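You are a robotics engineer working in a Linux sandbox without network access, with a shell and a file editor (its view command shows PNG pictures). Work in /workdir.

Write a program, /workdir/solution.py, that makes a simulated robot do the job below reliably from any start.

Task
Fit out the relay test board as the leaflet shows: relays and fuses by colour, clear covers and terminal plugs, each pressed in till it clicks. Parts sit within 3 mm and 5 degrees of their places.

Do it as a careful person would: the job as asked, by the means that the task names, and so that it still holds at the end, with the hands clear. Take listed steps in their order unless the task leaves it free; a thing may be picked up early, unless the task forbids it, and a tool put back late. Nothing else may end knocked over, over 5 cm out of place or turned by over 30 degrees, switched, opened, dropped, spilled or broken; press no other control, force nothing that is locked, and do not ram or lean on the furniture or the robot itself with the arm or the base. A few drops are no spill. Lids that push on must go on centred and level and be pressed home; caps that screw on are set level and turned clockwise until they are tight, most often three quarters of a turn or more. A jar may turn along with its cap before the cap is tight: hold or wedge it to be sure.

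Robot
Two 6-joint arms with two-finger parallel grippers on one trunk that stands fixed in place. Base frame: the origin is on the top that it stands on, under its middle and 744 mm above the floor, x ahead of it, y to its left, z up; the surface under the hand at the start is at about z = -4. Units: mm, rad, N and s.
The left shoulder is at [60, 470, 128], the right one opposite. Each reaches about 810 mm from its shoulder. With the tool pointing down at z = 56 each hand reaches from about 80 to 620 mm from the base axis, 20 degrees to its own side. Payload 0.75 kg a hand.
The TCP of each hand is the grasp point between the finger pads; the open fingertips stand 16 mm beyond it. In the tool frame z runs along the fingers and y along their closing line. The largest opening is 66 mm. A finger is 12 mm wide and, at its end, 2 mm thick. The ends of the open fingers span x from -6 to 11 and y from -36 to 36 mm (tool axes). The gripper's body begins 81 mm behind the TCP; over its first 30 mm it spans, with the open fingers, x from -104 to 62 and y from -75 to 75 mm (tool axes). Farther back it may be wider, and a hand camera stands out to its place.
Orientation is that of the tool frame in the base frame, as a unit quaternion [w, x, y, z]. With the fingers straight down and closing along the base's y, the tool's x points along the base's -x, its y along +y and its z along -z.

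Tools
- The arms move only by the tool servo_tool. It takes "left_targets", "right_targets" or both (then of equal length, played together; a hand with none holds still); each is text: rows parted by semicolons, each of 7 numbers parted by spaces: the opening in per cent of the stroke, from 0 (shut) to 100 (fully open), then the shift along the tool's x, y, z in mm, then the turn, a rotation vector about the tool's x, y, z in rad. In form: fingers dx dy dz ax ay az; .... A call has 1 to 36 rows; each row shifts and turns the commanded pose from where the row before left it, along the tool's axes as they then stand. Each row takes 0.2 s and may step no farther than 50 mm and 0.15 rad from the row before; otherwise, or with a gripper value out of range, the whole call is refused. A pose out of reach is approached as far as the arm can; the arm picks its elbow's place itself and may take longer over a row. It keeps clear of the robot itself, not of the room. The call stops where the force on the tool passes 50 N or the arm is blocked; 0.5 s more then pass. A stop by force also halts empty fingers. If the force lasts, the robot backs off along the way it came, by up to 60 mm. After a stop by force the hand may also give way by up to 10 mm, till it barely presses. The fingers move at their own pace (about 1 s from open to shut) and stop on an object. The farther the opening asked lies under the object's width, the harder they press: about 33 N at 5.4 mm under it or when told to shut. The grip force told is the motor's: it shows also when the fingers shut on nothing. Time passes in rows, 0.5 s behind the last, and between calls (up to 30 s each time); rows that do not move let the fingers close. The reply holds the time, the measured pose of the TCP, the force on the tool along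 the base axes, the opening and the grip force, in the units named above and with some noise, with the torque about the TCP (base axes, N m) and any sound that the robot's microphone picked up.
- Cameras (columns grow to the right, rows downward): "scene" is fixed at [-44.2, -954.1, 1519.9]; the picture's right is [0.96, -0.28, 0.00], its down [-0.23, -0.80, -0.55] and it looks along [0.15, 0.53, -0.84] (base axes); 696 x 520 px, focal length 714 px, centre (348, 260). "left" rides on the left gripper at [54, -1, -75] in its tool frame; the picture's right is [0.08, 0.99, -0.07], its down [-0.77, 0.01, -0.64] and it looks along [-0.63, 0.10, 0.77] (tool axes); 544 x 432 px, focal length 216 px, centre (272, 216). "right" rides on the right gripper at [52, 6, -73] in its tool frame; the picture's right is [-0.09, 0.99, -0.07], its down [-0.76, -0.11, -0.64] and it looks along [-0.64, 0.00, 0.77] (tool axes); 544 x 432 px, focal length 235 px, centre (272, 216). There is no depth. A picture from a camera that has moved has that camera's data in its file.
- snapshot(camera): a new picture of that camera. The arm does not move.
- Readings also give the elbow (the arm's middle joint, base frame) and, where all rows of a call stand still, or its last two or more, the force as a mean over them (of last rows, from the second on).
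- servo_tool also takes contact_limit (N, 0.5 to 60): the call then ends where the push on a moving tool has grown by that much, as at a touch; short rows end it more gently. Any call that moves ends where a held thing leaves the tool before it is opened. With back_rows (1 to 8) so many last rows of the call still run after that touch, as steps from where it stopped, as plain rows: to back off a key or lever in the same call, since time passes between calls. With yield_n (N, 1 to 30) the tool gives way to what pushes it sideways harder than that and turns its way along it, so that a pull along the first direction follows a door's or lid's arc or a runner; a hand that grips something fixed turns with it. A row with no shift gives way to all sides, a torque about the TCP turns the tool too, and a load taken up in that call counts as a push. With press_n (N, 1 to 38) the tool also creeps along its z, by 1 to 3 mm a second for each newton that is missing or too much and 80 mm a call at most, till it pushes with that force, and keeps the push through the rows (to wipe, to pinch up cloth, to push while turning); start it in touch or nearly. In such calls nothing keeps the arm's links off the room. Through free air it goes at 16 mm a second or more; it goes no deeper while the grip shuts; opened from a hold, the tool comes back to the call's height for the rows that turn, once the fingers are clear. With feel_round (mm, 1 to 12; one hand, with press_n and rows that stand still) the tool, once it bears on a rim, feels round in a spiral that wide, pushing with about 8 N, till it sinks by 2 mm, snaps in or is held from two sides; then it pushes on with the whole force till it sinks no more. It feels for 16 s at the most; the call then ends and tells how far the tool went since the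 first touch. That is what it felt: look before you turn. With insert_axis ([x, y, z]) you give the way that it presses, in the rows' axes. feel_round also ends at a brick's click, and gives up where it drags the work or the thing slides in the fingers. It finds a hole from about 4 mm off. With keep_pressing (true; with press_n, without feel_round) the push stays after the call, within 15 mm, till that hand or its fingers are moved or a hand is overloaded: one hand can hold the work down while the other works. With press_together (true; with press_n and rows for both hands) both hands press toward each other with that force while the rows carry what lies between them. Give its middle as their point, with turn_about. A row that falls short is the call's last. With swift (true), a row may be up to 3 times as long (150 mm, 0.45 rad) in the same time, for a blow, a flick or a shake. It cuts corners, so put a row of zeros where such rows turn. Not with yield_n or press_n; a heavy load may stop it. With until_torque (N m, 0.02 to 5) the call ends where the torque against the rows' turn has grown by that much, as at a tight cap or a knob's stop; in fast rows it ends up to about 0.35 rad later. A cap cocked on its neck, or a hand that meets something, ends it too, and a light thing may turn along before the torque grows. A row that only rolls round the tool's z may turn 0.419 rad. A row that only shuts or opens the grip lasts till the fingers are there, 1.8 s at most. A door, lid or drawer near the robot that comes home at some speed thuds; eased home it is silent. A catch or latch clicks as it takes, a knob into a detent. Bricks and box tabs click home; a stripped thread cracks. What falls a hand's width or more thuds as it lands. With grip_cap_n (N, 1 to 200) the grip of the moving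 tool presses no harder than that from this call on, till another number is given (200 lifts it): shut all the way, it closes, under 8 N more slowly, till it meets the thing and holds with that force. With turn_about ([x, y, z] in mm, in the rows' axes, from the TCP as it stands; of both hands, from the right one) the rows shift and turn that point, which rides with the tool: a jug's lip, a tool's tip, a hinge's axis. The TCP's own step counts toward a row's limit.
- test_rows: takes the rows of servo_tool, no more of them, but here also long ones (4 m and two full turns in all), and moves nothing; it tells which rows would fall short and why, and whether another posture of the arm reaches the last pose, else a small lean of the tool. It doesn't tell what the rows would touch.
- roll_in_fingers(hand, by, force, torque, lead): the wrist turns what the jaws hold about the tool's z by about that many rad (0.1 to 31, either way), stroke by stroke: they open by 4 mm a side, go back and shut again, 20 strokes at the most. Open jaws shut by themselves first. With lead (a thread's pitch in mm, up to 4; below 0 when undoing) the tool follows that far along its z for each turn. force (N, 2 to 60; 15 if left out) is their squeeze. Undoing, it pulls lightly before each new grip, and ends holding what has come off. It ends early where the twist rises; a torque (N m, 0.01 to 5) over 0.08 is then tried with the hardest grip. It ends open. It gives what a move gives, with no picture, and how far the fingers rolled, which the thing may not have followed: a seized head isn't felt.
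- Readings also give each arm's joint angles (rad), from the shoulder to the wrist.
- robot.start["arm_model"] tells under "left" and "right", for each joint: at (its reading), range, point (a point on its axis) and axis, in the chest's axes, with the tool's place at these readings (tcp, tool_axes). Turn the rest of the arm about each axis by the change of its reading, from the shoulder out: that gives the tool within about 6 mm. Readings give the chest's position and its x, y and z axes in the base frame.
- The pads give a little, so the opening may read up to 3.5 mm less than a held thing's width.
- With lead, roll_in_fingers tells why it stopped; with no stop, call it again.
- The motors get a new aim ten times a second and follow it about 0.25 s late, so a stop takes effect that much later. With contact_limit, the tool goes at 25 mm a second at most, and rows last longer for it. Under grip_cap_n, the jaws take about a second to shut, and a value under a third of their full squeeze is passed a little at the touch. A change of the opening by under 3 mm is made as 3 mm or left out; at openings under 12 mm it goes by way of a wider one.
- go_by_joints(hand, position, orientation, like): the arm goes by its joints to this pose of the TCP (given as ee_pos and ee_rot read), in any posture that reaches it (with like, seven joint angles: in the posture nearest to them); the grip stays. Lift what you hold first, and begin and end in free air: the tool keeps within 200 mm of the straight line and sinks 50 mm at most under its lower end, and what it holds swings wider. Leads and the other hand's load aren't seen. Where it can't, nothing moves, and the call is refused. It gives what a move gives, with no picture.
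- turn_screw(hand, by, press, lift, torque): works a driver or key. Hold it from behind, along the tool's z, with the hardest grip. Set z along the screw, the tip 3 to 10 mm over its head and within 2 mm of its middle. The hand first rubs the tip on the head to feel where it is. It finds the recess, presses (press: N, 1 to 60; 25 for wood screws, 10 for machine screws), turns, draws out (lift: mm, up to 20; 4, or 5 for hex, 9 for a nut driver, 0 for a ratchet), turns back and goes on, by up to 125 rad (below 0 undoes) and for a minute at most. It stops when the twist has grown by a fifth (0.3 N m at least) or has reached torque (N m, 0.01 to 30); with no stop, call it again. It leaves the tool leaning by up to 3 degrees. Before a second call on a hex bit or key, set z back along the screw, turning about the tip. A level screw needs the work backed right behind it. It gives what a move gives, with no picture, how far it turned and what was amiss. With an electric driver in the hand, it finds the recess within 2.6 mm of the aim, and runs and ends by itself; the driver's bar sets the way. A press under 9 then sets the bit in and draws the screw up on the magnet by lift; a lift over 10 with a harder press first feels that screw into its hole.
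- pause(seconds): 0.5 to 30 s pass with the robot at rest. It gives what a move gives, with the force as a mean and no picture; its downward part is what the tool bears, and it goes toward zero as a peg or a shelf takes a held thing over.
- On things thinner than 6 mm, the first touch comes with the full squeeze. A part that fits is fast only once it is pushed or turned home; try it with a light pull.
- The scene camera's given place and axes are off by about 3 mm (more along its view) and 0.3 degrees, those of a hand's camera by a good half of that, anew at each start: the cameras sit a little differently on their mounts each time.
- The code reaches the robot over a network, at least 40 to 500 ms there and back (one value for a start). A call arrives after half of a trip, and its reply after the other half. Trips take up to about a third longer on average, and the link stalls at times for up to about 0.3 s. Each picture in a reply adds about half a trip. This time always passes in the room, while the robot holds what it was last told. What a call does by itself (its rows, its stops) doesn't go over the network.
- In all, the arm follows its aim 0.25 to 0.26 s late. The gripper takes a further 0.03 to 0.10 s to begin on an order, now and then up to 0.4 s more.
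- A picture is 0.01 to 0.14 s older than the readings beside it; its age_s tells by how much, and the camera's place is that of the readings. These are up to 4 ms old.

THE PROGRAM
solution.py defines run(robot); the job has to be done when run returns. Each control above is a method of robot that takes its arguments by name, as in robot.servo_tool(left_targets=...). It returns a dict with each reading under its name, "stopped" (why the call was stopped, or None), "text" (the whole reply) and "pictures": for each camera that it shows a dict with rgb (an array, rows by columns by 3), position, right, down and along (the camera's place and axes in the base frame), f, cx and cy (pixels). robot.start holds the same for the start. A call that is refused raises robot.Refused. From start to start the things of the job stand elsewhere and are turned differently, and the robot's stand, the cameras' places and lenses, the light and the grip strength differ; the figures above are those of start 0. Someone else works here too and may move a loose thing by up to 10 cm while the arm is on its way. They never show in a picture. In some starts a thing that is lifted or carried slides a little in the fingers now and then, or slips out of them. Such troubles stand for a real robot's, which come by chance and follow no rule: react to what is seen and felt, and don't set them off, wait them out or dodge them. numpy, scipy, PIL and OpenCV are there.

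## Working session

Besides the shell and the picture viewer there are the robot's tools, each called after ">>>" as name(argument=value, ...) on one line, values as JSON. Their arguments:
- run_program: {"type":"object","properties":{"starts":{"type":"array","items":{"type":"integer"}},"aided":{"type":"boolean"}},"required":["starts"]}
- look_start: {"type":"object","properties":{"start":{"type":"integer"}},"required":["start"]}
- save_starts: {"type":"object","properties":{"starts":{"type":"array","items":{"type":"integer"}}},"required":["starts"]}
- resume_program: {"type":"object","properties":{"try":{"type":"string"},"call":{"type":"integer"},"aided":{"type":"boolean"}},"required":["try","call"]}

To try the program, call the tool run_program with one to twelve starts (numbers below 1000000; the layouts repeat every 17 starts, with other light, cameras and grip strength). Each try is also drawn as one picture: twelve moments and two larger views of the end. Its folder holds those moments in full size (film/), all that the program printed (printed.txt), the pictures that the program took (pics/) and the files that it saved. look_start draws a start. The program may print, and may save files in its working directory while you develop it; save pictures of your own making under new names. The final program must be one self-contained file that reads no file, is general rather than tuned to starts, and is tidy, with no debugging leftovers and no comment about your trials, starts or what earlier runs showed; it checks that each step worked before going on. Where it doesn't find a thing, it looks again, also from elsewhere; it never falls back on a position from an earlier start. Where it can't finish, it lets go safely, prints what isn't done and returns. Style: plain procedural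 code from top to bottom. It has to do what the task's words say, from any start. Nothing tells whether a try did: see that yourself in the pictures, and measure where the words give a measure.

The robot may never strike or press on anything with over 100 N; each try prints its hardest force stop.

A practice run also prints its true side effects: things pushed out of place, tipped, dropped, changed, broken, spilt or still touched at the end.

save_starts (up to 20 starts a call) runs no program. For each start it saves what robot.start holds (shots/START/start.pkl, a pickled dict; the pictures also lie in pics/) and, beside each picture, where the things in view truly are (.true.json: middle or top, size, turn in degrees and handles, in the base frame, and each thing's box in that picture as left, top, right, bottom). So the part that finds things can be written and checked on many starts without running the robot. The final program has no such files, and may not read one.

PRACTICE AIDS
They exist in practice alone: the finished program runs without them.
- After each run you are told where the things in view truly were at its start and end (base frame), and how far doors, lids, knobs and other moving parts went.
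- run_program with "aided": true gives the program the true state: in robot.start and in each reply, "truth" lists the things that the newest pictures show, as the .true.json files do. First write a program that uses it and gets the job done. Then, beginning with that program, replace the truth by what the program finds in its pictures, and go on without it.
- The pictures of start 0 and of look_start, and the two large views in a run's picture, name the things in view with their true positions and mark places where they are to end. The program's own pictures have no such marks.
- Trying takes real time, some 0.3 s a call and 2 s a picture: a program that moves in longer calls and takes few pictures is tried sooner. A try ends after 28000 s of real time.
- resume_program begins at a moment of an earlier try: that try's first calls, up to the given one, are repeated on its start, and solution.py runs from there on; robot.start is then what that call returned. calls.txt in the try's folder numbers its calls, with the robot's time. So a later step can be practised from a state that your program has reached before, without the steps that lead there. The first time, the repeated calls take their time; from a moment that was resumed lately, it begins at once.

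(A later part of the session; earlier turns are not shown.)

View /workdir/tmp/a.png

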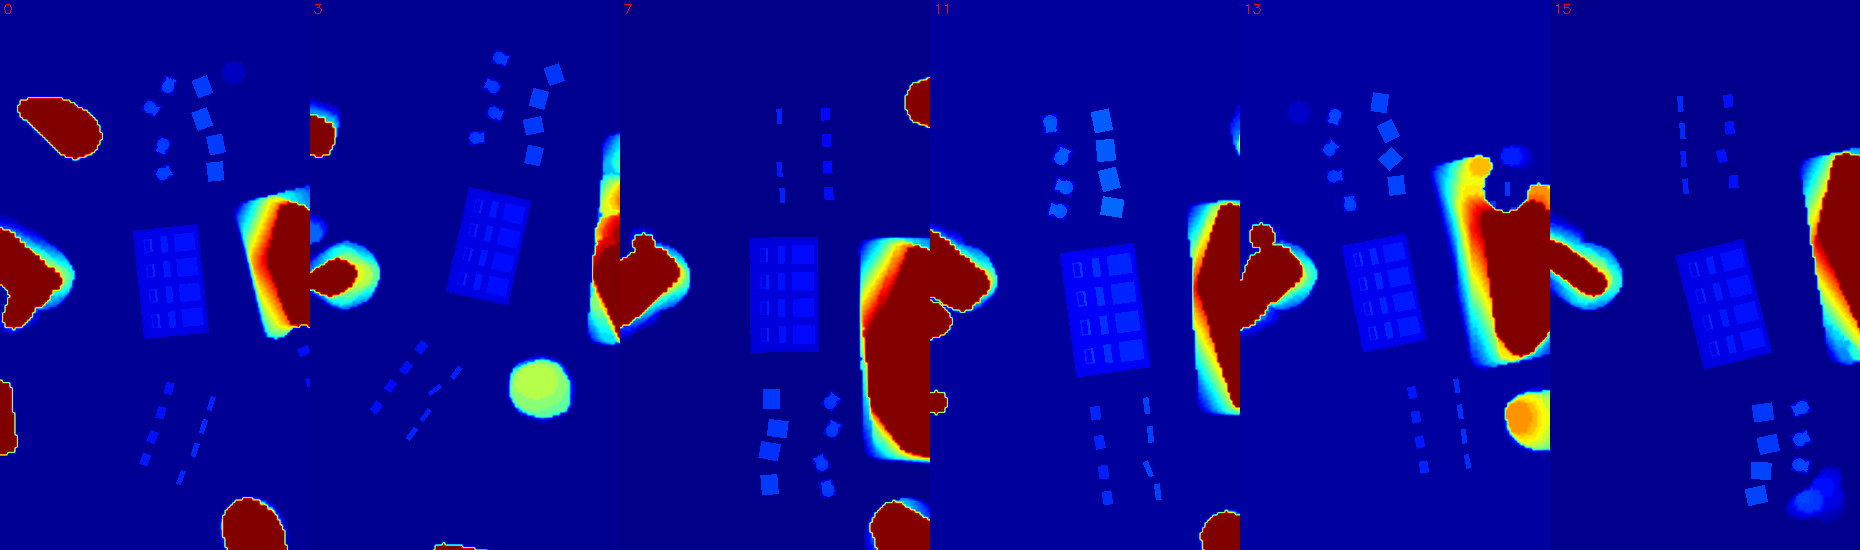

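```bash
cd /workdir && wc -l src/*.py dev/*.py && cat src/a_geometry.py src/b_shapes.py
```

```text
   78 src/a_geometry.py
  133 src/b_shapes.py
  167 src/c_arm.py
  270 src/d_vision.py
   86 src/e_board.py
  150 src/f_parts.py
  192 src/g_plan.py
  246 src/h_work.py
   96 src/i_run.py
   37 dev/ann_board.py
   53 dev/base0.py
    3 dev/build.py
    8 dev/dump.py
   29 dev/kin.py
   59 dev/models.py
   18 dev/mont.py
  126 dev/pm.py
   28 dev/rec.py
   19 dev/sh.py
 1798 total
"""Fits out the relay test board: relays, covers, fuses and terminal plugs."""
import re
from functools import lru_cache
from itertools import product

import cv2
import numpy as np
from scipy.optimize import least_squares
from scipy.spatial import ConvexHull
from scipy.spatial.transform import Rotation


# ---------------------------------------------------------------- poses (4 x 4, mm)

def unit(v):
    return v / np.maximum(np.linalg.norm(v, axis=-1, keepdims=True), 1e-9)


def rotation(vector):
    return cv2.Rodrigues(np.asarray(vector, float))[0]


def turn_of(matrix):
    return Rotation.from_matrix(matrix[:3, :3]).as_rotvec()


def frame(place=(0, 0, 0), axes=None):
    pose = np.eye(4)
    pose[:3, 3] = place
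    if axes is not None:
        pose[:3, :3] = axes[:3, :3]
    return pose


def about(axis, degrees):
    return frame(axes=rotation(np.eye(3)["xyz".index(axis)] * np.radians(degrees)))


def up(height):
    return frame((0, 0, height))


def inverse(pose):
    return frame(-pose[:3, :3].T @ pose[:3, 3], pose[:3, :3].T)


def carry(pose, points):
    return np.asarray(points, float) @ pose[:3, :3].T + pose[:3, 3]


def nudged(pose, step):
    """The pose shifted by step[:3] and turned about its own origin by step[3:]."""
    return frame(pose[:3, 3] + step[:3], rotation(step[3:]) @ pose[:3, :3])


def gap(pose, goal):
    """The step that nudges pose into goal."""
    return np.r_[goal[:3, 3] - pose[:3, 3], turn_of(goal[:3, :3] @ pose[:3, :3].T)]


def heading(pose):
    return np.degrees(np.arctan2(pose[1, 0], pose[0, 0]))


def tilt(pose):
    return np.degrees(np.arccos(np.clip(pose[2, 2], -1, 1)))


def wrapped(degrees, period=360):
    return (degrees + period / 2) % period - period / 2


def spread(shift, degrees, axes=np.eye(3)):
    """How firmly a pose is known (its inverse covariance), from its standard deviations along these axes."""
    both = np.kron(np.eye(2), axes[:3, :3])
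    return both / np.r_[np.ones(3) * shift, np.radians(np.ones(3) * degrees)] ** 2 @ both.T


# ---------------------------------------------------------------- shapes
# A shape is a list of convex faces (corners, paint). Its x points to the board's back,
# its y to the left and its z up. All shapes share one size factor, which is measured.

PAINT = {
    "black": (0.2, 0.2, 0.21), "slot": (0.07, 0.07, 0.07), "iron": (0.43, 0.45, 0.47),
    "metal": (0.8, 0.8, 0.82), "white": (1.0, 1.0, 0.97), "cream": (1.0, 0.98, 0.92),
    "copper": (0.58, 0.35, 0.21), "blue": (0.19, 0.33, 0.72), "yellow": (0.74, 0.62, 0.18),
    "red": (0.8, 0.25, 0.2), "green": (0.29, 0.65, 0.39), "laminate": (0.14, 0.48, 0.28),
    "clear": (0.8, 0.72, 0.5), "finger": (0.15, 0.15, 0.15)}
PAINTS = list(PAINT)
CHANNELS = 54.4 * np.array([1.5, 0.5, -0.5, -1.5])


def prism(outline, z0, z1, paint):
    """An upright prism over an anticlockwise outline: its sides, then its top and bottom."""
    low, high = [np.c_[outline, np.full(len(outline), z)] for z in (z0, z1)]
    sides = [(np.array([low[i - 1], low[i], high[i], high[i - 1]]), paint) for i in range(len(low))]
    return sides + [(high, paint), (low[::-1], paint)]


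def loft(one, other, paint):
    """The solid between two outlines in space."""
    middle = np.vstack([one, other]).mean(0)
    faces = [one, other]
    for i in range(len(one)):
        faces += [np.array([one[i - 1], one[i], other[i]]), np.array([one[i - 1], other[i], other[i - 1]])]
    return [(f if np.cross(f[1] - f[0], f[2] - f[0]) @ (f[0] - middle) > 0 else f[::-1], paint) for f in faces]


def oblong(x0, x1, half, y=0):
    return np.array([(x0, y - half), (x1, y - half), (x1, y + half), (x0, y + half)], float)


def circle(x, y, radius, corners=20):
    angle = np.arange(corners) * 2 * np.pi / corners
    return np.c_[x + radius * np.cos(angle), y + radius * np.sin(angle)]


def box(x0, x1, half, z0, z1, paint, y=0):
    return prism(oblong(x0, x1, half, y), z0, z1, paint)


def top_mark(outline, z, paint):
    return [(np.c_[outline, np.full(len(outline), z + 0.05)], paint)]


def front_mark(x, half, z0, z1, paint, y=0):
    corners = [(y + half, z0), (y - half, z0), (y - half, z1), (y + half, z1)]
    return [(np.c_[np.full(4, x - 0.05), corners], paint)]


def label_faces(kind, y, colour):
    """The colour label on the front of a relay socket or a fuse holder."""
    x, z0, z1 = (17.48, 1.56, 8.72) if kind == "relay" else (-11.76, 2.65, 9.94)
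    return front_mark(x, 10.31, z0, z1, colour, y)


def board_faces():
    faces = box(-69.4, 69.4, 116.7, -16.1, -3.6, "metal") + top_mark(oblong(-65.14, 65.14, 112.53), -0.05, "laminate")
    for x, y in oblong(-60.11, 60.11, 107.43):
        faces += top_mark(circle(x, y, 2.52, 10), 0.6, "metal")
    for y in CHANNELS:
        faces += box(17.48, 59.75, 18.16, 0, 11.15, "black", y) + box(-11.76, 0.35, 16.61, 0, 13.47, "black", y)
        faces += top_mark(oblong(-7.85, -3.34, 13.31, y), 13.47, "slot")
        faces += box(-48.45, -47.47, 13.51, 0, 10.76, "green", y) + box(-35.58, -33.12, 13.43, 0, 16.26, "green", y)
        for side, x in ((1, 26.71), (-1, 42.78)):
            faces += top_mark(oblong(x, x + 4.04, 11.26, y), 11.15, "slot")
            faces += box(-47.47, -35.58, 0.49, 0, 10.76, "green", y + side * 13.02)
            stroke = oblong(-3.4, 3.4, 0.92) @ [[1, 0.73 * side], [0, 1]]
            faces += top_mark(stroke + (-57.96, y + 2.86), 0.05, "white")
    return faces


def relay_faces(colour):
    faces = box(-17.04, 17.04, 14, 6.5, 12.29, "black") + front_mark(-17.04, 10.36, 8.62, 11.02, "metal")
    for z0, z1 in ((12.29, 13.64), (35.46, 37.03)):
        faces += prism(circle(-3.92, 0, 12.14), z0, z1, "cream")
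    for z0, z1, paint in ((13.64, 17.3, "copper"), (17.3, 31.49, colour), (31.49, 35.46, "copper")):
        faces += prism(circle(-3.92, 0, 11.05), z0, z1, paint)[:-2]
    faces += box(-7.6, 10.52, 7.87, 37.03, 39.2, "iron") + box(9.15, 10.52, 8.64, 12.29, 37.03, "black")
    faces += box(11.83, 13, 9.94, 12.29, 36.67, "black")
    for y in (-7.74, 0, 7.74):
        faces += box(13.16, 14.06, 2.05, 12.29, 39.83, "copper", y)
    return faces


def cover_faces(colour):
    return box(-19.5, 19.5, 16.5, 0, 39.3, colour)


def fuse_faces(colour):
    faces = box(-3.59, 3.59, 14.32, 11.32, 30.26, colour) + box(-4.42, 4.42, 14.5, 30.26, 32.2, colour)
    for y in (-11.4, 11.4):
        faces += top_mark(oblong(-0.96, 0.96, 1.36, y), 32.2, "metal")
    return faces


def plug_faces(colour):
    faces = box(-8.29, 8.29, 12, 8.47, 25.2, colour)
    for y in (-7.8, 0, 7.8):
        faces += top_mark(circle(1.28, y, 2.89, 12), 25.2, "black") + top_mark(circle(1.28, y, 1.85, 12), 25.25, "metal")
        faces += front_mark(-8.29, 2.59, 12.2, 18.55, "iron", y)
    return faces


def blade_faces(width):
    """The fingers' tapering ends, in the tool's frame."""
    tip = np.array([(7.7, 0, 15.9), (-2.1, 0, 15.9), (-2.1, 1.7, 15.9), (7.7, 1.7, 15.9)])
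    root = np.array([(15.2, 4.5, -34), (-20.3, 5.05, -34), (-20.3, 24, -34), (17.5, 24, -34)])
    ends = np.array([tip, root]) + (0, width / 2, 0)
    return loft(*ends, "finger") + loft(*ends * (1, -1, 1), "finger")


def knuckle_faces(width):
    outline = np.array([(16, -33), (25, -42), (27.5, -52), (23, -80), (-19, -80), (-25, -56), (-17.7, -33)])
    ends = np.array([np.insert(outline, 1, y + width / 2, 1) for y in (4.3, 24)])
    return loft(*ends, "finger") + loft(*ends * (1, -1, 1), "finger")


def mesh(faces, size=1.0):
    """The arrays that drawing and fitting need: corners, planes, colours and edges."""
    corners = np.vstack([face for face, _ in faces]) * size
    counts = np.array([len(face) for face, _ in faces])
    first = np.cumsum(counts) - counts
    normals = unit(np.cross(corners[first + 1] - corners[first], corners[first + 2] - corners[first]))
    following = np.arange(len(corners)) + 1
    following[first + counts - 1] = first
    return {"corners": corners, "first": first, "counts": counts, "normals": normals, "size": size,
            "following": following, "owner": np.repeat(np.arange(len(faces)), counts),
            "paint": np.array([PAINTS.index(paint) for _, paint in faces])}
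```

```bash
cd /workdir && cat src/c_arm.py src/d_vision.py
```

```text
# ---------------------------------------------------------------- the arms
# "joints" are the readings. The true angles differ from them by "error", which is measured
# on the board. Friction makes each joint trail its commanded angle ("aim") by its "play".

JOINTS = [0, 1, 3, 4, 5, 6]
PLAY = np.array([2.2, 15, 6, 1.5, 3.5, 2.3]) / 1000
STIFFNESS = np.array([300, 230, 330, 130, 130, 100]) * 1000.0
STROKE = 66.0
TIP = np.array([2.8, 0, 16])
DOWN = frame(axes=np.diag([-1.0, 1.0, -1.0]))


def forward(arm, angles):
    """The tool's pose at these joint angles, its Jacobian and the joints' places."""
    chain, axes, points = np.eye(4), [], []
    for axis, point, angle in zip(arm["axes"], arm["points"], angles - arm["zero"]):
        axes.append(chain[:3, :3] @ axis)
        points.append(carry(chain, point))
        turn = rotation(axis * angle)
        chain = chain @ frame(point - turn @ point, turn)
    pose = chain @ arm["tool"]
    return pose, np.vstack([np.cross(axes, pose[:3, 3] - points).T, np.transpose(axes)]), points


def bend(arm, joints, error):
    """How far the true angles lie from the readings: an offset, and a sag that grows with the lever."""
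    return error[:6] + error[6:] * forward(arm, joints)[1][2] / 500


def true_pose(arm, joints, error):
    return forward(arm, joints + bend(arm, joints, error))[0]


def posture(arm, goal, margin=0.08):
    """The joint readings at which the tool truly stands at the goal, or None if it can't."""
    angles = arm["zero"].copy()
    now, then = [pose[:3, 3] - 200 * pose[:3, 2] - arm["points"][1] for pose in (arm["tool"], goal)]
    if np.linalg.norm(then) > 615:
        return None
    angles[0] += arm["axes"][0, 2] * np.arctan2(now[0] * then[1] - now[1] * then[0], now[:2] @ then[:2])
    pose, jacobian, _ = forward(arm, angles)
    angles[5] += gap(pose, goal)[3:] @ jacobian[3:, 5]
    for _ in range(16):
        pose, jacobian, _ = forward(arm, angles)
        step = np.linalg.lstsq(jacobian, gap(pose, goal), rcond=None)[0]
        angles += step / max(1, np.abs(step).max() / 0.5)
        if np.abs(step).max() < 1e-3:
            joints = wrapped(angles - bend(arm, angles, arm["error"]), 2 * np.pi)
            room = np.r_[joints - arm["range"][:, 0], arm["range"][:, 1] - joints, joints[[2, 4]] - 0.3]
            return joints if room.min() > margin else None
    return None


def take_readings(arm, reply):
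    side = arm["side"]
    arm["joints"] = np.array(reply[side + "_joint angles"])[JOINTS]
    arm["pose"] = true_pose(arm, arm["joints"], arm["error"])
    arm["width"] = reply[side + "_width"]
    arm["force"] = np.array(reply[side + "_wrist_force"])


def arm_of(robot, side):
    model = robot.start["arm_model"][side]
    chest = np.array(robot.start["chest position"])
    arm = {"robot": robot, "side": side, "sign": 1 if side == "left" else -1,
           "zero": np.array(model["at"])[JOINTS], "range": np.array(model["range"])[JOINTS],
           "axes": unit(np.array(model["axis"])[JOINTS]), "points": np.array(model["point"])[JOINTS] + chest,
           "tool": frame(model["tcp"] + chest, Rotation.from_matrix(np.transpose(model["tool_axes"])).as_matrix()),
           "opening": STROKE, "error": np.zeros(12), "doubt": 1.0, "clicked": False, "sightings": []}
    take_readings(arm, robot.start)
    arm["aim"] = arm["joints"]
    return arm


def send(arm, aims, free=False):
    """Commands these joint angles, one row each; false if the call was stopped.

    After a move through free air, the readings correct the idea of where the aim lies.
    """
    for first in range(0, len(aims), 36):
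        rows, expected, command = [], arm["joints"], forward(arm, arm["aim"])[0]
        for aim in aims[first:first + 36]:
            before, command = command, forward(arm, aim)[0]
            step = inverse(before) @ command
            row = np.r_[100 * arm["opening"] / STROKE, step[:3, 3], turn_of(step)]
            rows.append(" ".join("%.5f" % value for value in row))
            expected = np.clip(expected, aim - PLAY, aim + PLAY)
        reply = arm["robot"].servo_tool(**{arm["side"] + "_targets": "; ".join(rows)})
        take_readings(arm, reply)
        arm["clicked"] |= bool(re.search(r"heard.*(snap|click)", reply["text"]))
        if reply["stopped"] or "out of reach" in reply["text"]:
            arm["aim"], arm["doubt"] = arm["joints"], 1.0
            return False
        arm["aim"] = aim
        if free:
            arm["aim"] = aim + arm["doubt"] * (arm["joints"] - expected)
            arm["doubt"] = max(arm["doubt"] / (1 + arm["doubt"]), 0.25)
    return True


def in_rows(arm, aims):
    """The aims, with others put between them where a step is too long for one row."""
    rows = [arm["aim"]]
    for aim in aims:
        step = gap(forward(arm, rows[-1])[0], forward(arm, aim)[0])
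        count = int(max(np.linalg.norm(step[:3]) / 42, np.linalg.norm(step[3:]) / 0.13)) + 1
        rows += list(np.linspace(rows[-1], aim, count + 1)[1:])
    return rows[1:]


def led(arm, path):
    """The aims that take the joints along a path of readings: each leads its joint by the play."""
    aims, before, lead = [], arm["joints"], np.clip(arm["aim"] - arm["joints"], -PLAY, PLAY)
    for joints in path:
        moves = np.abs(joints - before) > 0.0009
        lead = np.where(moves, np.sign(joints - before) * PLAY, lead)
        before = np.where(moves, joints, before)
        aims.append(before + lead)
    return in_rows(arm, aims)


def straight(arm, goal, stride):
    """The joint readings along a straight line to the goal, as far as they are within reach."""
    step = gap(arm["pose"], goal)
    count = int(max(np.linalg.norm(step[:3]) / stride, np.linalg.norm(step[3:]) / 0.08)) + 1
    path = [posture(arm, nudged(arm["pose"], step * (i + 1) / count), 0.01) for i in range(count)]
    return [joints for joints in path if joints is not None and np.abs(joints - arm["joints"]).max() < 2] or [arm["joints"]]


def swing(arm, start, goal):
    """The joint readings from one posture to another, in steps that fit into rows."""
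    poses = [forward(arm, start + (goal - start) * i / 8)[0] for i in range(9)]
    steps = np.array([gap(a, b) for a, b in zip(poses, poses[1:])]).reshape(8, 2, 3)
    count = int(8 * np.max(np.linalg.norm(steps, axis=2) / (28, 0.1))) + 1
    return [start + (goal - start) * part for part in np.r_[0.3 / count, (np.arange(count) + 0.7) / count, 1]]


def glide(arm, goal, stride=12.0, free=True):
    return send(arm, led(arm, straight(arm, goal, stride)), free)


def grip(arm, opening):
    arm["opening"] = float(np.clip(opening, 0, STROKE))
    return send(arm, [arm["aim"]] * 2)


def press(arm, goal, newtons):
    """Aims at the goal, and so much beyond it that the fingertips push straight down with this force."""
    aim = led(arm, straight(arm, goal, 50))[-1]
    push = np.array([0, 0, -newtons])
    aim = aim + forward(arm, aim)[1].T @ np.r_[push, np.cross(goal[:3, :3] @ TIP, push)] / STIFFNESS
    return send(arm, list(np.linspace(arm["aim"], aim, 7)[1:]) + [aim] * 2)


def relax(arm):
    return send(arm, in_rows(arm, np.linspace(arm["aim"], arm["joints"], 4)[1:]))


def wiggle(arm, radius):
    """Circles the fingertips by the wrist, so that a part resting on a rim finds its way in."""
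    aims = []
    for step in range(1, 17):
        lean = np.array([0, 0, 0, np.cos(step * np.pi / 4), np.sin(step * np.pi / 4), 0])
        aims.append(arm["aim"] + lean * (PLAY + radius / 225 * min(step / 8, 1)))
    return send(arm, aims + [arm["aim"]])


# ---------------------------------------------------------------- pictures

FINE = 2
TONES = np.array([[1, 1, 1], [2.1, -2.1, 0], [1.2, 1.2, -2.4]], np.float32).T / 3
COLOURS = np.array(list(PAINT.values()), np.float32)
PLAN = {"rgb": np.zeros((260, 150)), "f": 2000.0, "centre": np.array([75, 130]), "fingers": [],
        "pose": frame((300, 0, 10000), np.diag([1.0, -1.0, -1.0]))}
CELLS = np.dstack([*np.meshgrid(300 + 5.0 * np.arange(-75, 75), -5.0 * np.arange(-130, 130)), PLAN["rgb"]])


def tone(rgb):
    """Log brightness, red against green, and yellow against blue."""
    return np.log(np.maximum(rgb, 0) + np.float32(0.06)) @ TONES


def view_of(picture, tints):
    axes = Rotation.from_matrix(np.array([picture[k] for k in ("right", "down", "along")]).T).as_matrix()
    return {"rgb": picture["rgb"].astype(np.float32) / tints["white"], "bench": tints["bench"], "f": picture["f"],
            "centre": np.array([picture["cx"], picture["cy"]]) - 0.5,
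            "pose": frame(picture["position"], axes), "fingers": []}


def pixels(view, points):
    """Where points given in the camera's frame show."""
    return view["f"] * points[..., :2] / np.maximum(points[..., 2:], 1) + view["centre"]


def project(view, points):
    return pixels(view, carry(inverse(view["pose"]), points))


def ray_to_height(view, pixel, z):
    ray = view["pose"][:3, :3] @ np.r_[(pixel - view["centre"]) / view["f"], 1]
    return view["pose"][:3, 3] + ray * (z - view["pose"][2, 3]) / min(ray[2], -1e-3)


def sample(image, at, border=cv2.BORDER_REPLICATE):
    at = at.astype(np.float32)
    return cv2.remap(image, at[..., 0], at[..., 1], cv2.INTER_LINEAR, borderMode=border)


def from_above(view, image, z):
    """An image of this view, laid onto the plan of the bench at height z."""
    return sample(image, project(view, CELLS + (0, 0, z)).clip(-9, 9999), cv2.BORDER_CONSTANT)


def tints_of(picture):
    """The colour that a camera gives to bright, plain things, and the hue that it gives to the bench."""
    rgb = cv2.blur(picture["rgb"], (5, 5)).reshape(-1, 3)[::7].astype(np.float32)
    plain = rgb[rgb.min(1) > 0.62 * rgb.max(1)]
    low, high = np.percentile(plain.sum(1), [84, 96])
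    tints = {"white": plain[(plain.sum(1) >= low) & (plain.sum(1) <= high)].mean(0), "bench": None}
    view = view_of(picture, tints)
    hues = tone(from_above(view, view["rgb"], 0))[50:-50, 25:-35, 1:]
    return dict(tints, bench=np.median(hues[np.linalg.norm(hues, axis=2) > 0.16], 0))


def window(view, point, radius):
    """The part of a view that shows everything within this distance of a point."""
    paint_maps(view)
    at = project(view, point + radius * np.vstack([np.eye(3), -np.eye(3)]))
    low = np.clip(at.min(0) - 10, 0, np.array(view["rgb"].shape[1::-1]) - 20).astype(int)
    high = np.maximum(at.max(0) + 10, low + 20).astype(int)
    cut = np.s_[low[1]:high[1], low[0]:high[0]]
    return dict(view, rgb=view["rgb"][cut].copy(), maps=view["maps"][(..., *cut)], hidden=view["hidden"][cut],
                centre=view["centre"] - low, fingers=view["fingers"] if view["hidden"][cut].any() else [])


def in_front(polygon):
    """The part of a polygon that lies before the lens."""
    depth, kept = polygon[:, 2] - 6, []
    for i in range(len(polygon)):
        if depth[i - 1] * depth[i] < 0:
            kept.append(polygon[i - 1] + (polygon[i] - polygon[i - 1]) * depth[i - 1] / (depth[i - 1] - depth[i]))
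        if depth[i] >= 0:
            kept.append(polygon[i])
    return np.array(kept)


def draw(view, things, fine=FINE):
    """Which face of the (mesh, pose) pairs shows at each pixel, with the faces' planes, paints and normals."""
    height, width = np.array(view["rgb"].shape[:2]) * fine
    shown = np.full((height, width), -1, np.int16)
    nearness = np.zeros((height, width), np.float32)
    across = (((np.arange(width) + 0.5) / fine - 0.5 - view["centre"][0]) / view["f"]).astype(np.float32)
    down = (((np.arange(height) + 0.5) / fine - 0.5 - view["centre"][1]) / view["f"]).astype(np.float32)
    planes, base = [], 0
    for shape, pose in things:
        local = inverse(view["pose"]) @ pose
        corners, normals = carry(local, shape["corners"]), shape["normals"] @ local[:3, :3].T
        reach = np.sum(normals * corners[shape["first"]], 1)
        planes.append((normals / np.minimum(reach, -1e-3)[:, None]).astype(np.float32))
        for face in np.flatnonzero(reach < -1e-3):
            polygon = corners[shape["first"][face]:][:shape["counts"][face]]
            if polygon[:, 2].min() < 6:
                polygon = in_front(polygon)
                if len(polygon) < 3:
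                    continue
            outline = (pixels(view, polygon) + 0.5) * fine - 0.5
            x0, y0 = np.maximum(outline.min(0), 0).astype(int)
            x1, y1 = np.minimum(outline.max(0) + 2, (width, height)).astype(int)
            if x1 <= x0 or y1 <= y0:
                continue
            mask = np.zeros((y1 - y0, x1 - x0), np.uint8)
            cv2.fillConvexPoly(mask, np.round((outline - (x0, y0)) * 8).astype(np.int32), 1, shift=3)
            a, b, c = planes[-1][face]
            near = (a * across[x0:x1] + c + b * down[y0:y1, None]) * mask
            nearer = near > nearness[y0:y1, x0:x1]
            np.copyto(nearness[y0:y1, x0:x1], near, where=nearer)
            shown[y0:y1, x0:x1][nearer] = base + face
        base += len(normals)
    paints = np.concatenate([shape["paint"] for shape, _ in things] + [[-1]])
    normals = np.vstack([shape["normals"] @ pose[:3, :3].T for shape, pose in things] + [np.zeros(3)])
    return shown, np.vstack(planes + [np.zeros(3)]), paints, normals


def shaded(paints, normals):
    return COLOURS[paints] * (0.72 + 0.36 * normals[:, 2:]).astype(np.float32)


def visible_edges(view, shape, pose, others):
    """Points along the shape's visible edges, with their outward normals in the picture and both sides' colours."""
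    shown, planes, paints, normals = draw(view, [(shape, pose)] + list(others) + view["fingers"])
    local = inverse(view["pose"]) @ pose
    corners = carry(local, shape["corners"])
    start, end = pixels(view, corners), pixels(view, corners[shape["following"]])
    length = np.linalg.norm(end - start, axis=1)
    facing = np.sum((shape["normals"] @ local[:3, :3].T)[shape["owner"]] * corners, 1) < 0
    usable = facing & (np.minimum(corners[:, 2], corners[shape["following"], 2]) > 10) & (length > 1.2)
    count = np.where(usable, np.clip(np.round(length / 4), 1, 40), 0).astype(int)
    edge = np.repeat(np.arange(len(count)), count)
    part = ((np.arange(len(edge)) - (np.cumsum(count) - count)[edge] + 0.5) / count[edge])[:, None]
    points = shape["corners"][edge] * (1 - part) + shape["corners"][shape["following"][edge]] * part
    seen = carry(local, points)
    at, outward = pixels(view, seen), unit(end - start)[edge][:, ::-1] * (-1, 1)
    keep = np.all((at > 4) & (at < np.array(view["rgb"].shape[1::-1]) - 5), 1)
    sides = []
    for offset in (-0.8, 0.8):
        spot = np.round((at + offset * outward + 0.5) * FINE - 0.5).astype(int) * keep[:, None]
        sides.append(shown[spot[:, 1], spot[:, 0]])
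    inner, outer = sides
    beyond = np.sum(planes[outer] * seen, 1)
    same_paint = paints[inner] == paints[outer]
    keep &= (inner == shape["owner"][edge]) | ((paints[inner] == shape["paint"][shape["owner"][edge]])
                                              & ~same_paint & (np.sum(planes[inner] * seen, 1) < 1.04)
                                              & (np.sum(normals[inner] * normals[shape["owner"][edge]], 1) > 0.7))
    keep &= (beyond < 1.002) & ~(same_paint & (np.sum(normals[inner] * normals[outer], 1) > 0.6))
    keep &= ~(same_paint & (paints[inner] >= PAINTS.index("clear")))
    colours = shaded(paints, normals)
    weight = np.minimum(length[edge] / count[edge], 4) / 4 * np.where(same_paint & (beyond > 0.998), 0.5, 1)
    return {"points": points[keep], "at": at[keep], "outward": outward[keep], "weight": weight[keep],
            "inner": colours[inner[keep]], "outer": colours[outer[keep]], "open": outer[keep] < 0,
            "paint": paints[inner[keep]], "beside": paints[outer[keep]], "edge": edge[keep], "part": part[keep]}


def likeness(tones, colours, slack=1.0):
    miss = (tones - tone(colours)) / (np.array([0.6, 0.26, 0.3], np.float32) * slack)
    return np.exp(-0.5 * np.sum(miss * miss, -1))


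def edge_candidates(view, edges, reach):
    """For each edge point, the offsets along its normal at which such an edge shows, and how clearly."""
    steps = np.arange(-2 * reach - 4, 2 * reach + 5) / 2
    line = edges["at"][:, None] + steps[:, None] * edges["outward"][:, None]
    along = edges["outward"][:, None, ::-1] * (1, -1)
    rgb = sum(sample(view["rgb"], line + along * tap) for tap in (-1.3, 0, 1.3)) / 3
    tones = tone(rgb)
    change = (rgb[:, 5:-3] - rgb[:, 3:-5]) / np.sqrt(rgb[:, 4:-4].mean(2, keepdims=True) + 0.05)
    strength = np.linalg.norm(change, axis=2)
    inner, outer = edges["inner"][:, None], edges["outer"][:, None]
    glossy = edges["beside"] == PAINTS.index("laminate")
    unknown = (edges["open"] | glossy)[:, None]
    expected = np.where(unknown[..., None], rgb[:, 8:] - inner, outer - inner)
    agrees = np.sum(unit(change) * unit(expected), 2)
    sure = np.linalg.norm(expected, axis=2) > 0.2 * np.linalg.norm(inner, axis=2)
    sure &= (edges["paint"] != edges["beside"])[:, None]
    match = np.where(sure, np.clip(0.4 + agrees, 0.03, 1), 0.8)
    match *= 0.1 + 0.9 * likeness(tones[:, 1:-7], inner, 1.3)
    match *= np.where(unknown, 1, 0.25 + 0.75 * likeness(tones[:, 7:-1], outer, 1.3))
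    clear = edges["paint"] == PAINTS.index("clear")
    strength[clear] = np.maximum(change[clear] @ np.float32([-1.6, -0.9, 2.5]), 0)
    match[clear] = 1
    before, here, after = strength[:, :-2], strength[:, 1:-1], strength[:, 2:]
    merit = (here > before) * (here >= after) * match[:, 1:-1] * here ** 2 / (here ** 2 + 0.07 ** 2)
    merit *= np.sqrt(here / ((strength * (match > 0.2)).max(1, keepdims=True) + 1e-3)).clip(0, 1)
    offset = steps[5:-5] + 0.25 * (after - before) / np.maximum(2 * here - before - after, 1e-6)
    best = np.argsort(-merit, 1)[:, :4]
    return np.take_along_axis(offset, best, 1).clip(-reach, reach), np.take_along_axis(merit, best, 1)


def settle_edges(view, edges, offsets, merits, pose, prior, firmness, widths):
    """Moves the pose till its edges lie on the candidates; gives pose, support and information."""
    axes = view["pose"][:3, :3]
    for width in widths:
        arms = edges["points"] @ pose[:3, :3].T
        seen = (arms + pose[:3, 3] - view["pose"][:3, 3]) @ axes
        miss = offsets - np.sum((pixels(view, seen) - edges["at"]) * edges["outward"], 1)[:, None]
        pull = merits * np.exp(-0.5 * (miss / width) ** 2)
        total = pull.sum(1)
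        slope = np.c_[edges["outward"], -np.sum(edges["outward"] * seen[:, :2], 1) / seen[:, 2]]
        slope = (slope * view["f"] / seen[:, 2:]) @ axes.T
        jacobian = np.c_[slope, np.cross(arms, slope)]
        weight = edges["weight"] * total / (total + 0.2) / max(width, 0.9) ** 2
        information = jacobian.T @ (jacobian * weight[:, None])
        push = jacobian.T @ (weight * np.sum(pull * miss, 1) / (total + 1e-9)) + firmness @ gap(pose, prior)
        pose = nudged(pose, np.linalg.solve(information + firmness, push))
    edges["hit"] = (merits * np.exp(-0.5 * (miss / 0.9) ** 2)).max(1)
    edges["aim"] = np.sum(pull * offsets, 1) / (total + 1e-9)
    return pose, float(edges["hit"] @ edges["weight"]), information


def fit(view, shape, prior, firmness, others=(), start=None, reaches=(7, 3)):
    """Fits a shape's edges to the picture. Quality is the share of its outline that the picture bears out."""
    pose = prior if start is None else start
    for reach in reaches:
        edges = visible_edges(view, shape, pose, others)
        if len(edges["at"]) < 12:
            return {"pose": pose, "quality": 0.0, "support": 0.0, "information": np.zeros((6, 6))}
        offsets, merits = edge_candidates(view, edges, reach)
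        stride = 0.55 * reach * np.median(carry(inverse(view["pose"]) @ pose, edges["points"])[:, 2]) / view["f"]
        shifts = [(0, 0)] + ([] if reach < 5 else list(circle(0, 0, stride, 6)))
        widths = np.geomspace(max(0.33 * reach, 1.2), 0.7, 9)
        trials = [settle_edges(view, edges, offsets, merits, frame(view["pose"][:3, :2] @ shift) @ pose,
                               prior, firmness, widths) for shift in shifts]
        pose, support, information = max(trials, key=lambda t: t[1] - 0.5 * gap(t[0], prior) @ firmness @ gap(t[0], prior))
    return {"pose": pose, "quality": support / edges["weight"].sum(), "support": support,
            "information": information, "edges": edges}


def paint_maps(view):
    """How much each pixel looks like each paint; pixels behind the fingers are undecided."""
    if "maps" not in view:
        tones = tone(cv2.GaussianBlur(view["rgb"], (0, 0), 0.8))
        view["maps"] = np.array([likeness(tones, 0.85 * colour, 1.2) for colour in COLOURS])
        (red, yellow), (bench_red, bench_yellow) = tones.transpose(2, 0, 1)[1:], view["bench"]
        plain = np.interp(red, [bench_red, 0], [bench_yellow, -0.03])
        view["maps"][PAINTS.index("clear")] = np.clip((yellow - plain - 0.03) / 0.08, 0, 1) * (
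            (yellow < 0.42) & (red > 0.85 * bench_red) & (red < 0.06 + 0.4 * yellow))
        view["hidden"] = np.zeros(tones.shape[:2], bool)
        if view["fingers"]:
            view["hidden"] = draw(view, view["fingers"], 1)[0] >= 0
        view["maps"][:, view["hidden"]] = 0.25
    return view["maps"]


def slide(view, shape, pose, reach):
    """Slides a shape across the picture to where its colours match best; gives the pose and the match."""
    maps = paint_maps(view)
    shown, _, paints, _ = draw(view, [(shape, pose)], 1)
    inside = (shown >= 0).astype(np.uint8)
    rows, columns = np.nonzero(cv2.dilate(inside, np.ones((7, 7), np.uint8)))
    if inside.sum() < 20:
        return pose, 0.0
    chosen = np.random.default_rng(0).permutation(len(rows))[:500]
    rows, columns = rows[chosen], columns[chosen]
    paint = paints[shown[rows, columns]]
    counts = np.bincount(paint[paint >= 0], minlength=len(PAINTS))
    weight = np.where(paint >= 0, 1 / np.sqrt(counts[paint] + 10), 0)
    weight = np.where(paint >= 0, weight / weight.sum(), -0.3 / max(np.sum(paint < 0), 1))
    paint = np.where(paint >= 0, paint, counts.argmax())
    best = np.zeros(2, int)
    for stride, span in ((3, int(reach / 3) + 1), (1, 2)):
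        shifts = best + stride * np.mgrid[-span:span + 1, -span:span + 1].reshape(2, -1).T
        scores = maps[paint, (rows + shifts[:, 1:]).clip(0, maps.shape[1] - 1),
                      (columns + shifts[:, :1]).clip(0, maps.shape[2] - 1)] @ weight
        best = shifts[scores.argmax()]
    middle = carry(pose, shape["corners"].mean(0))
    return frame(ray_to_height(view, project(view, middle) + best, middle[2]) - middle) @ pose, float(scores.max())
```

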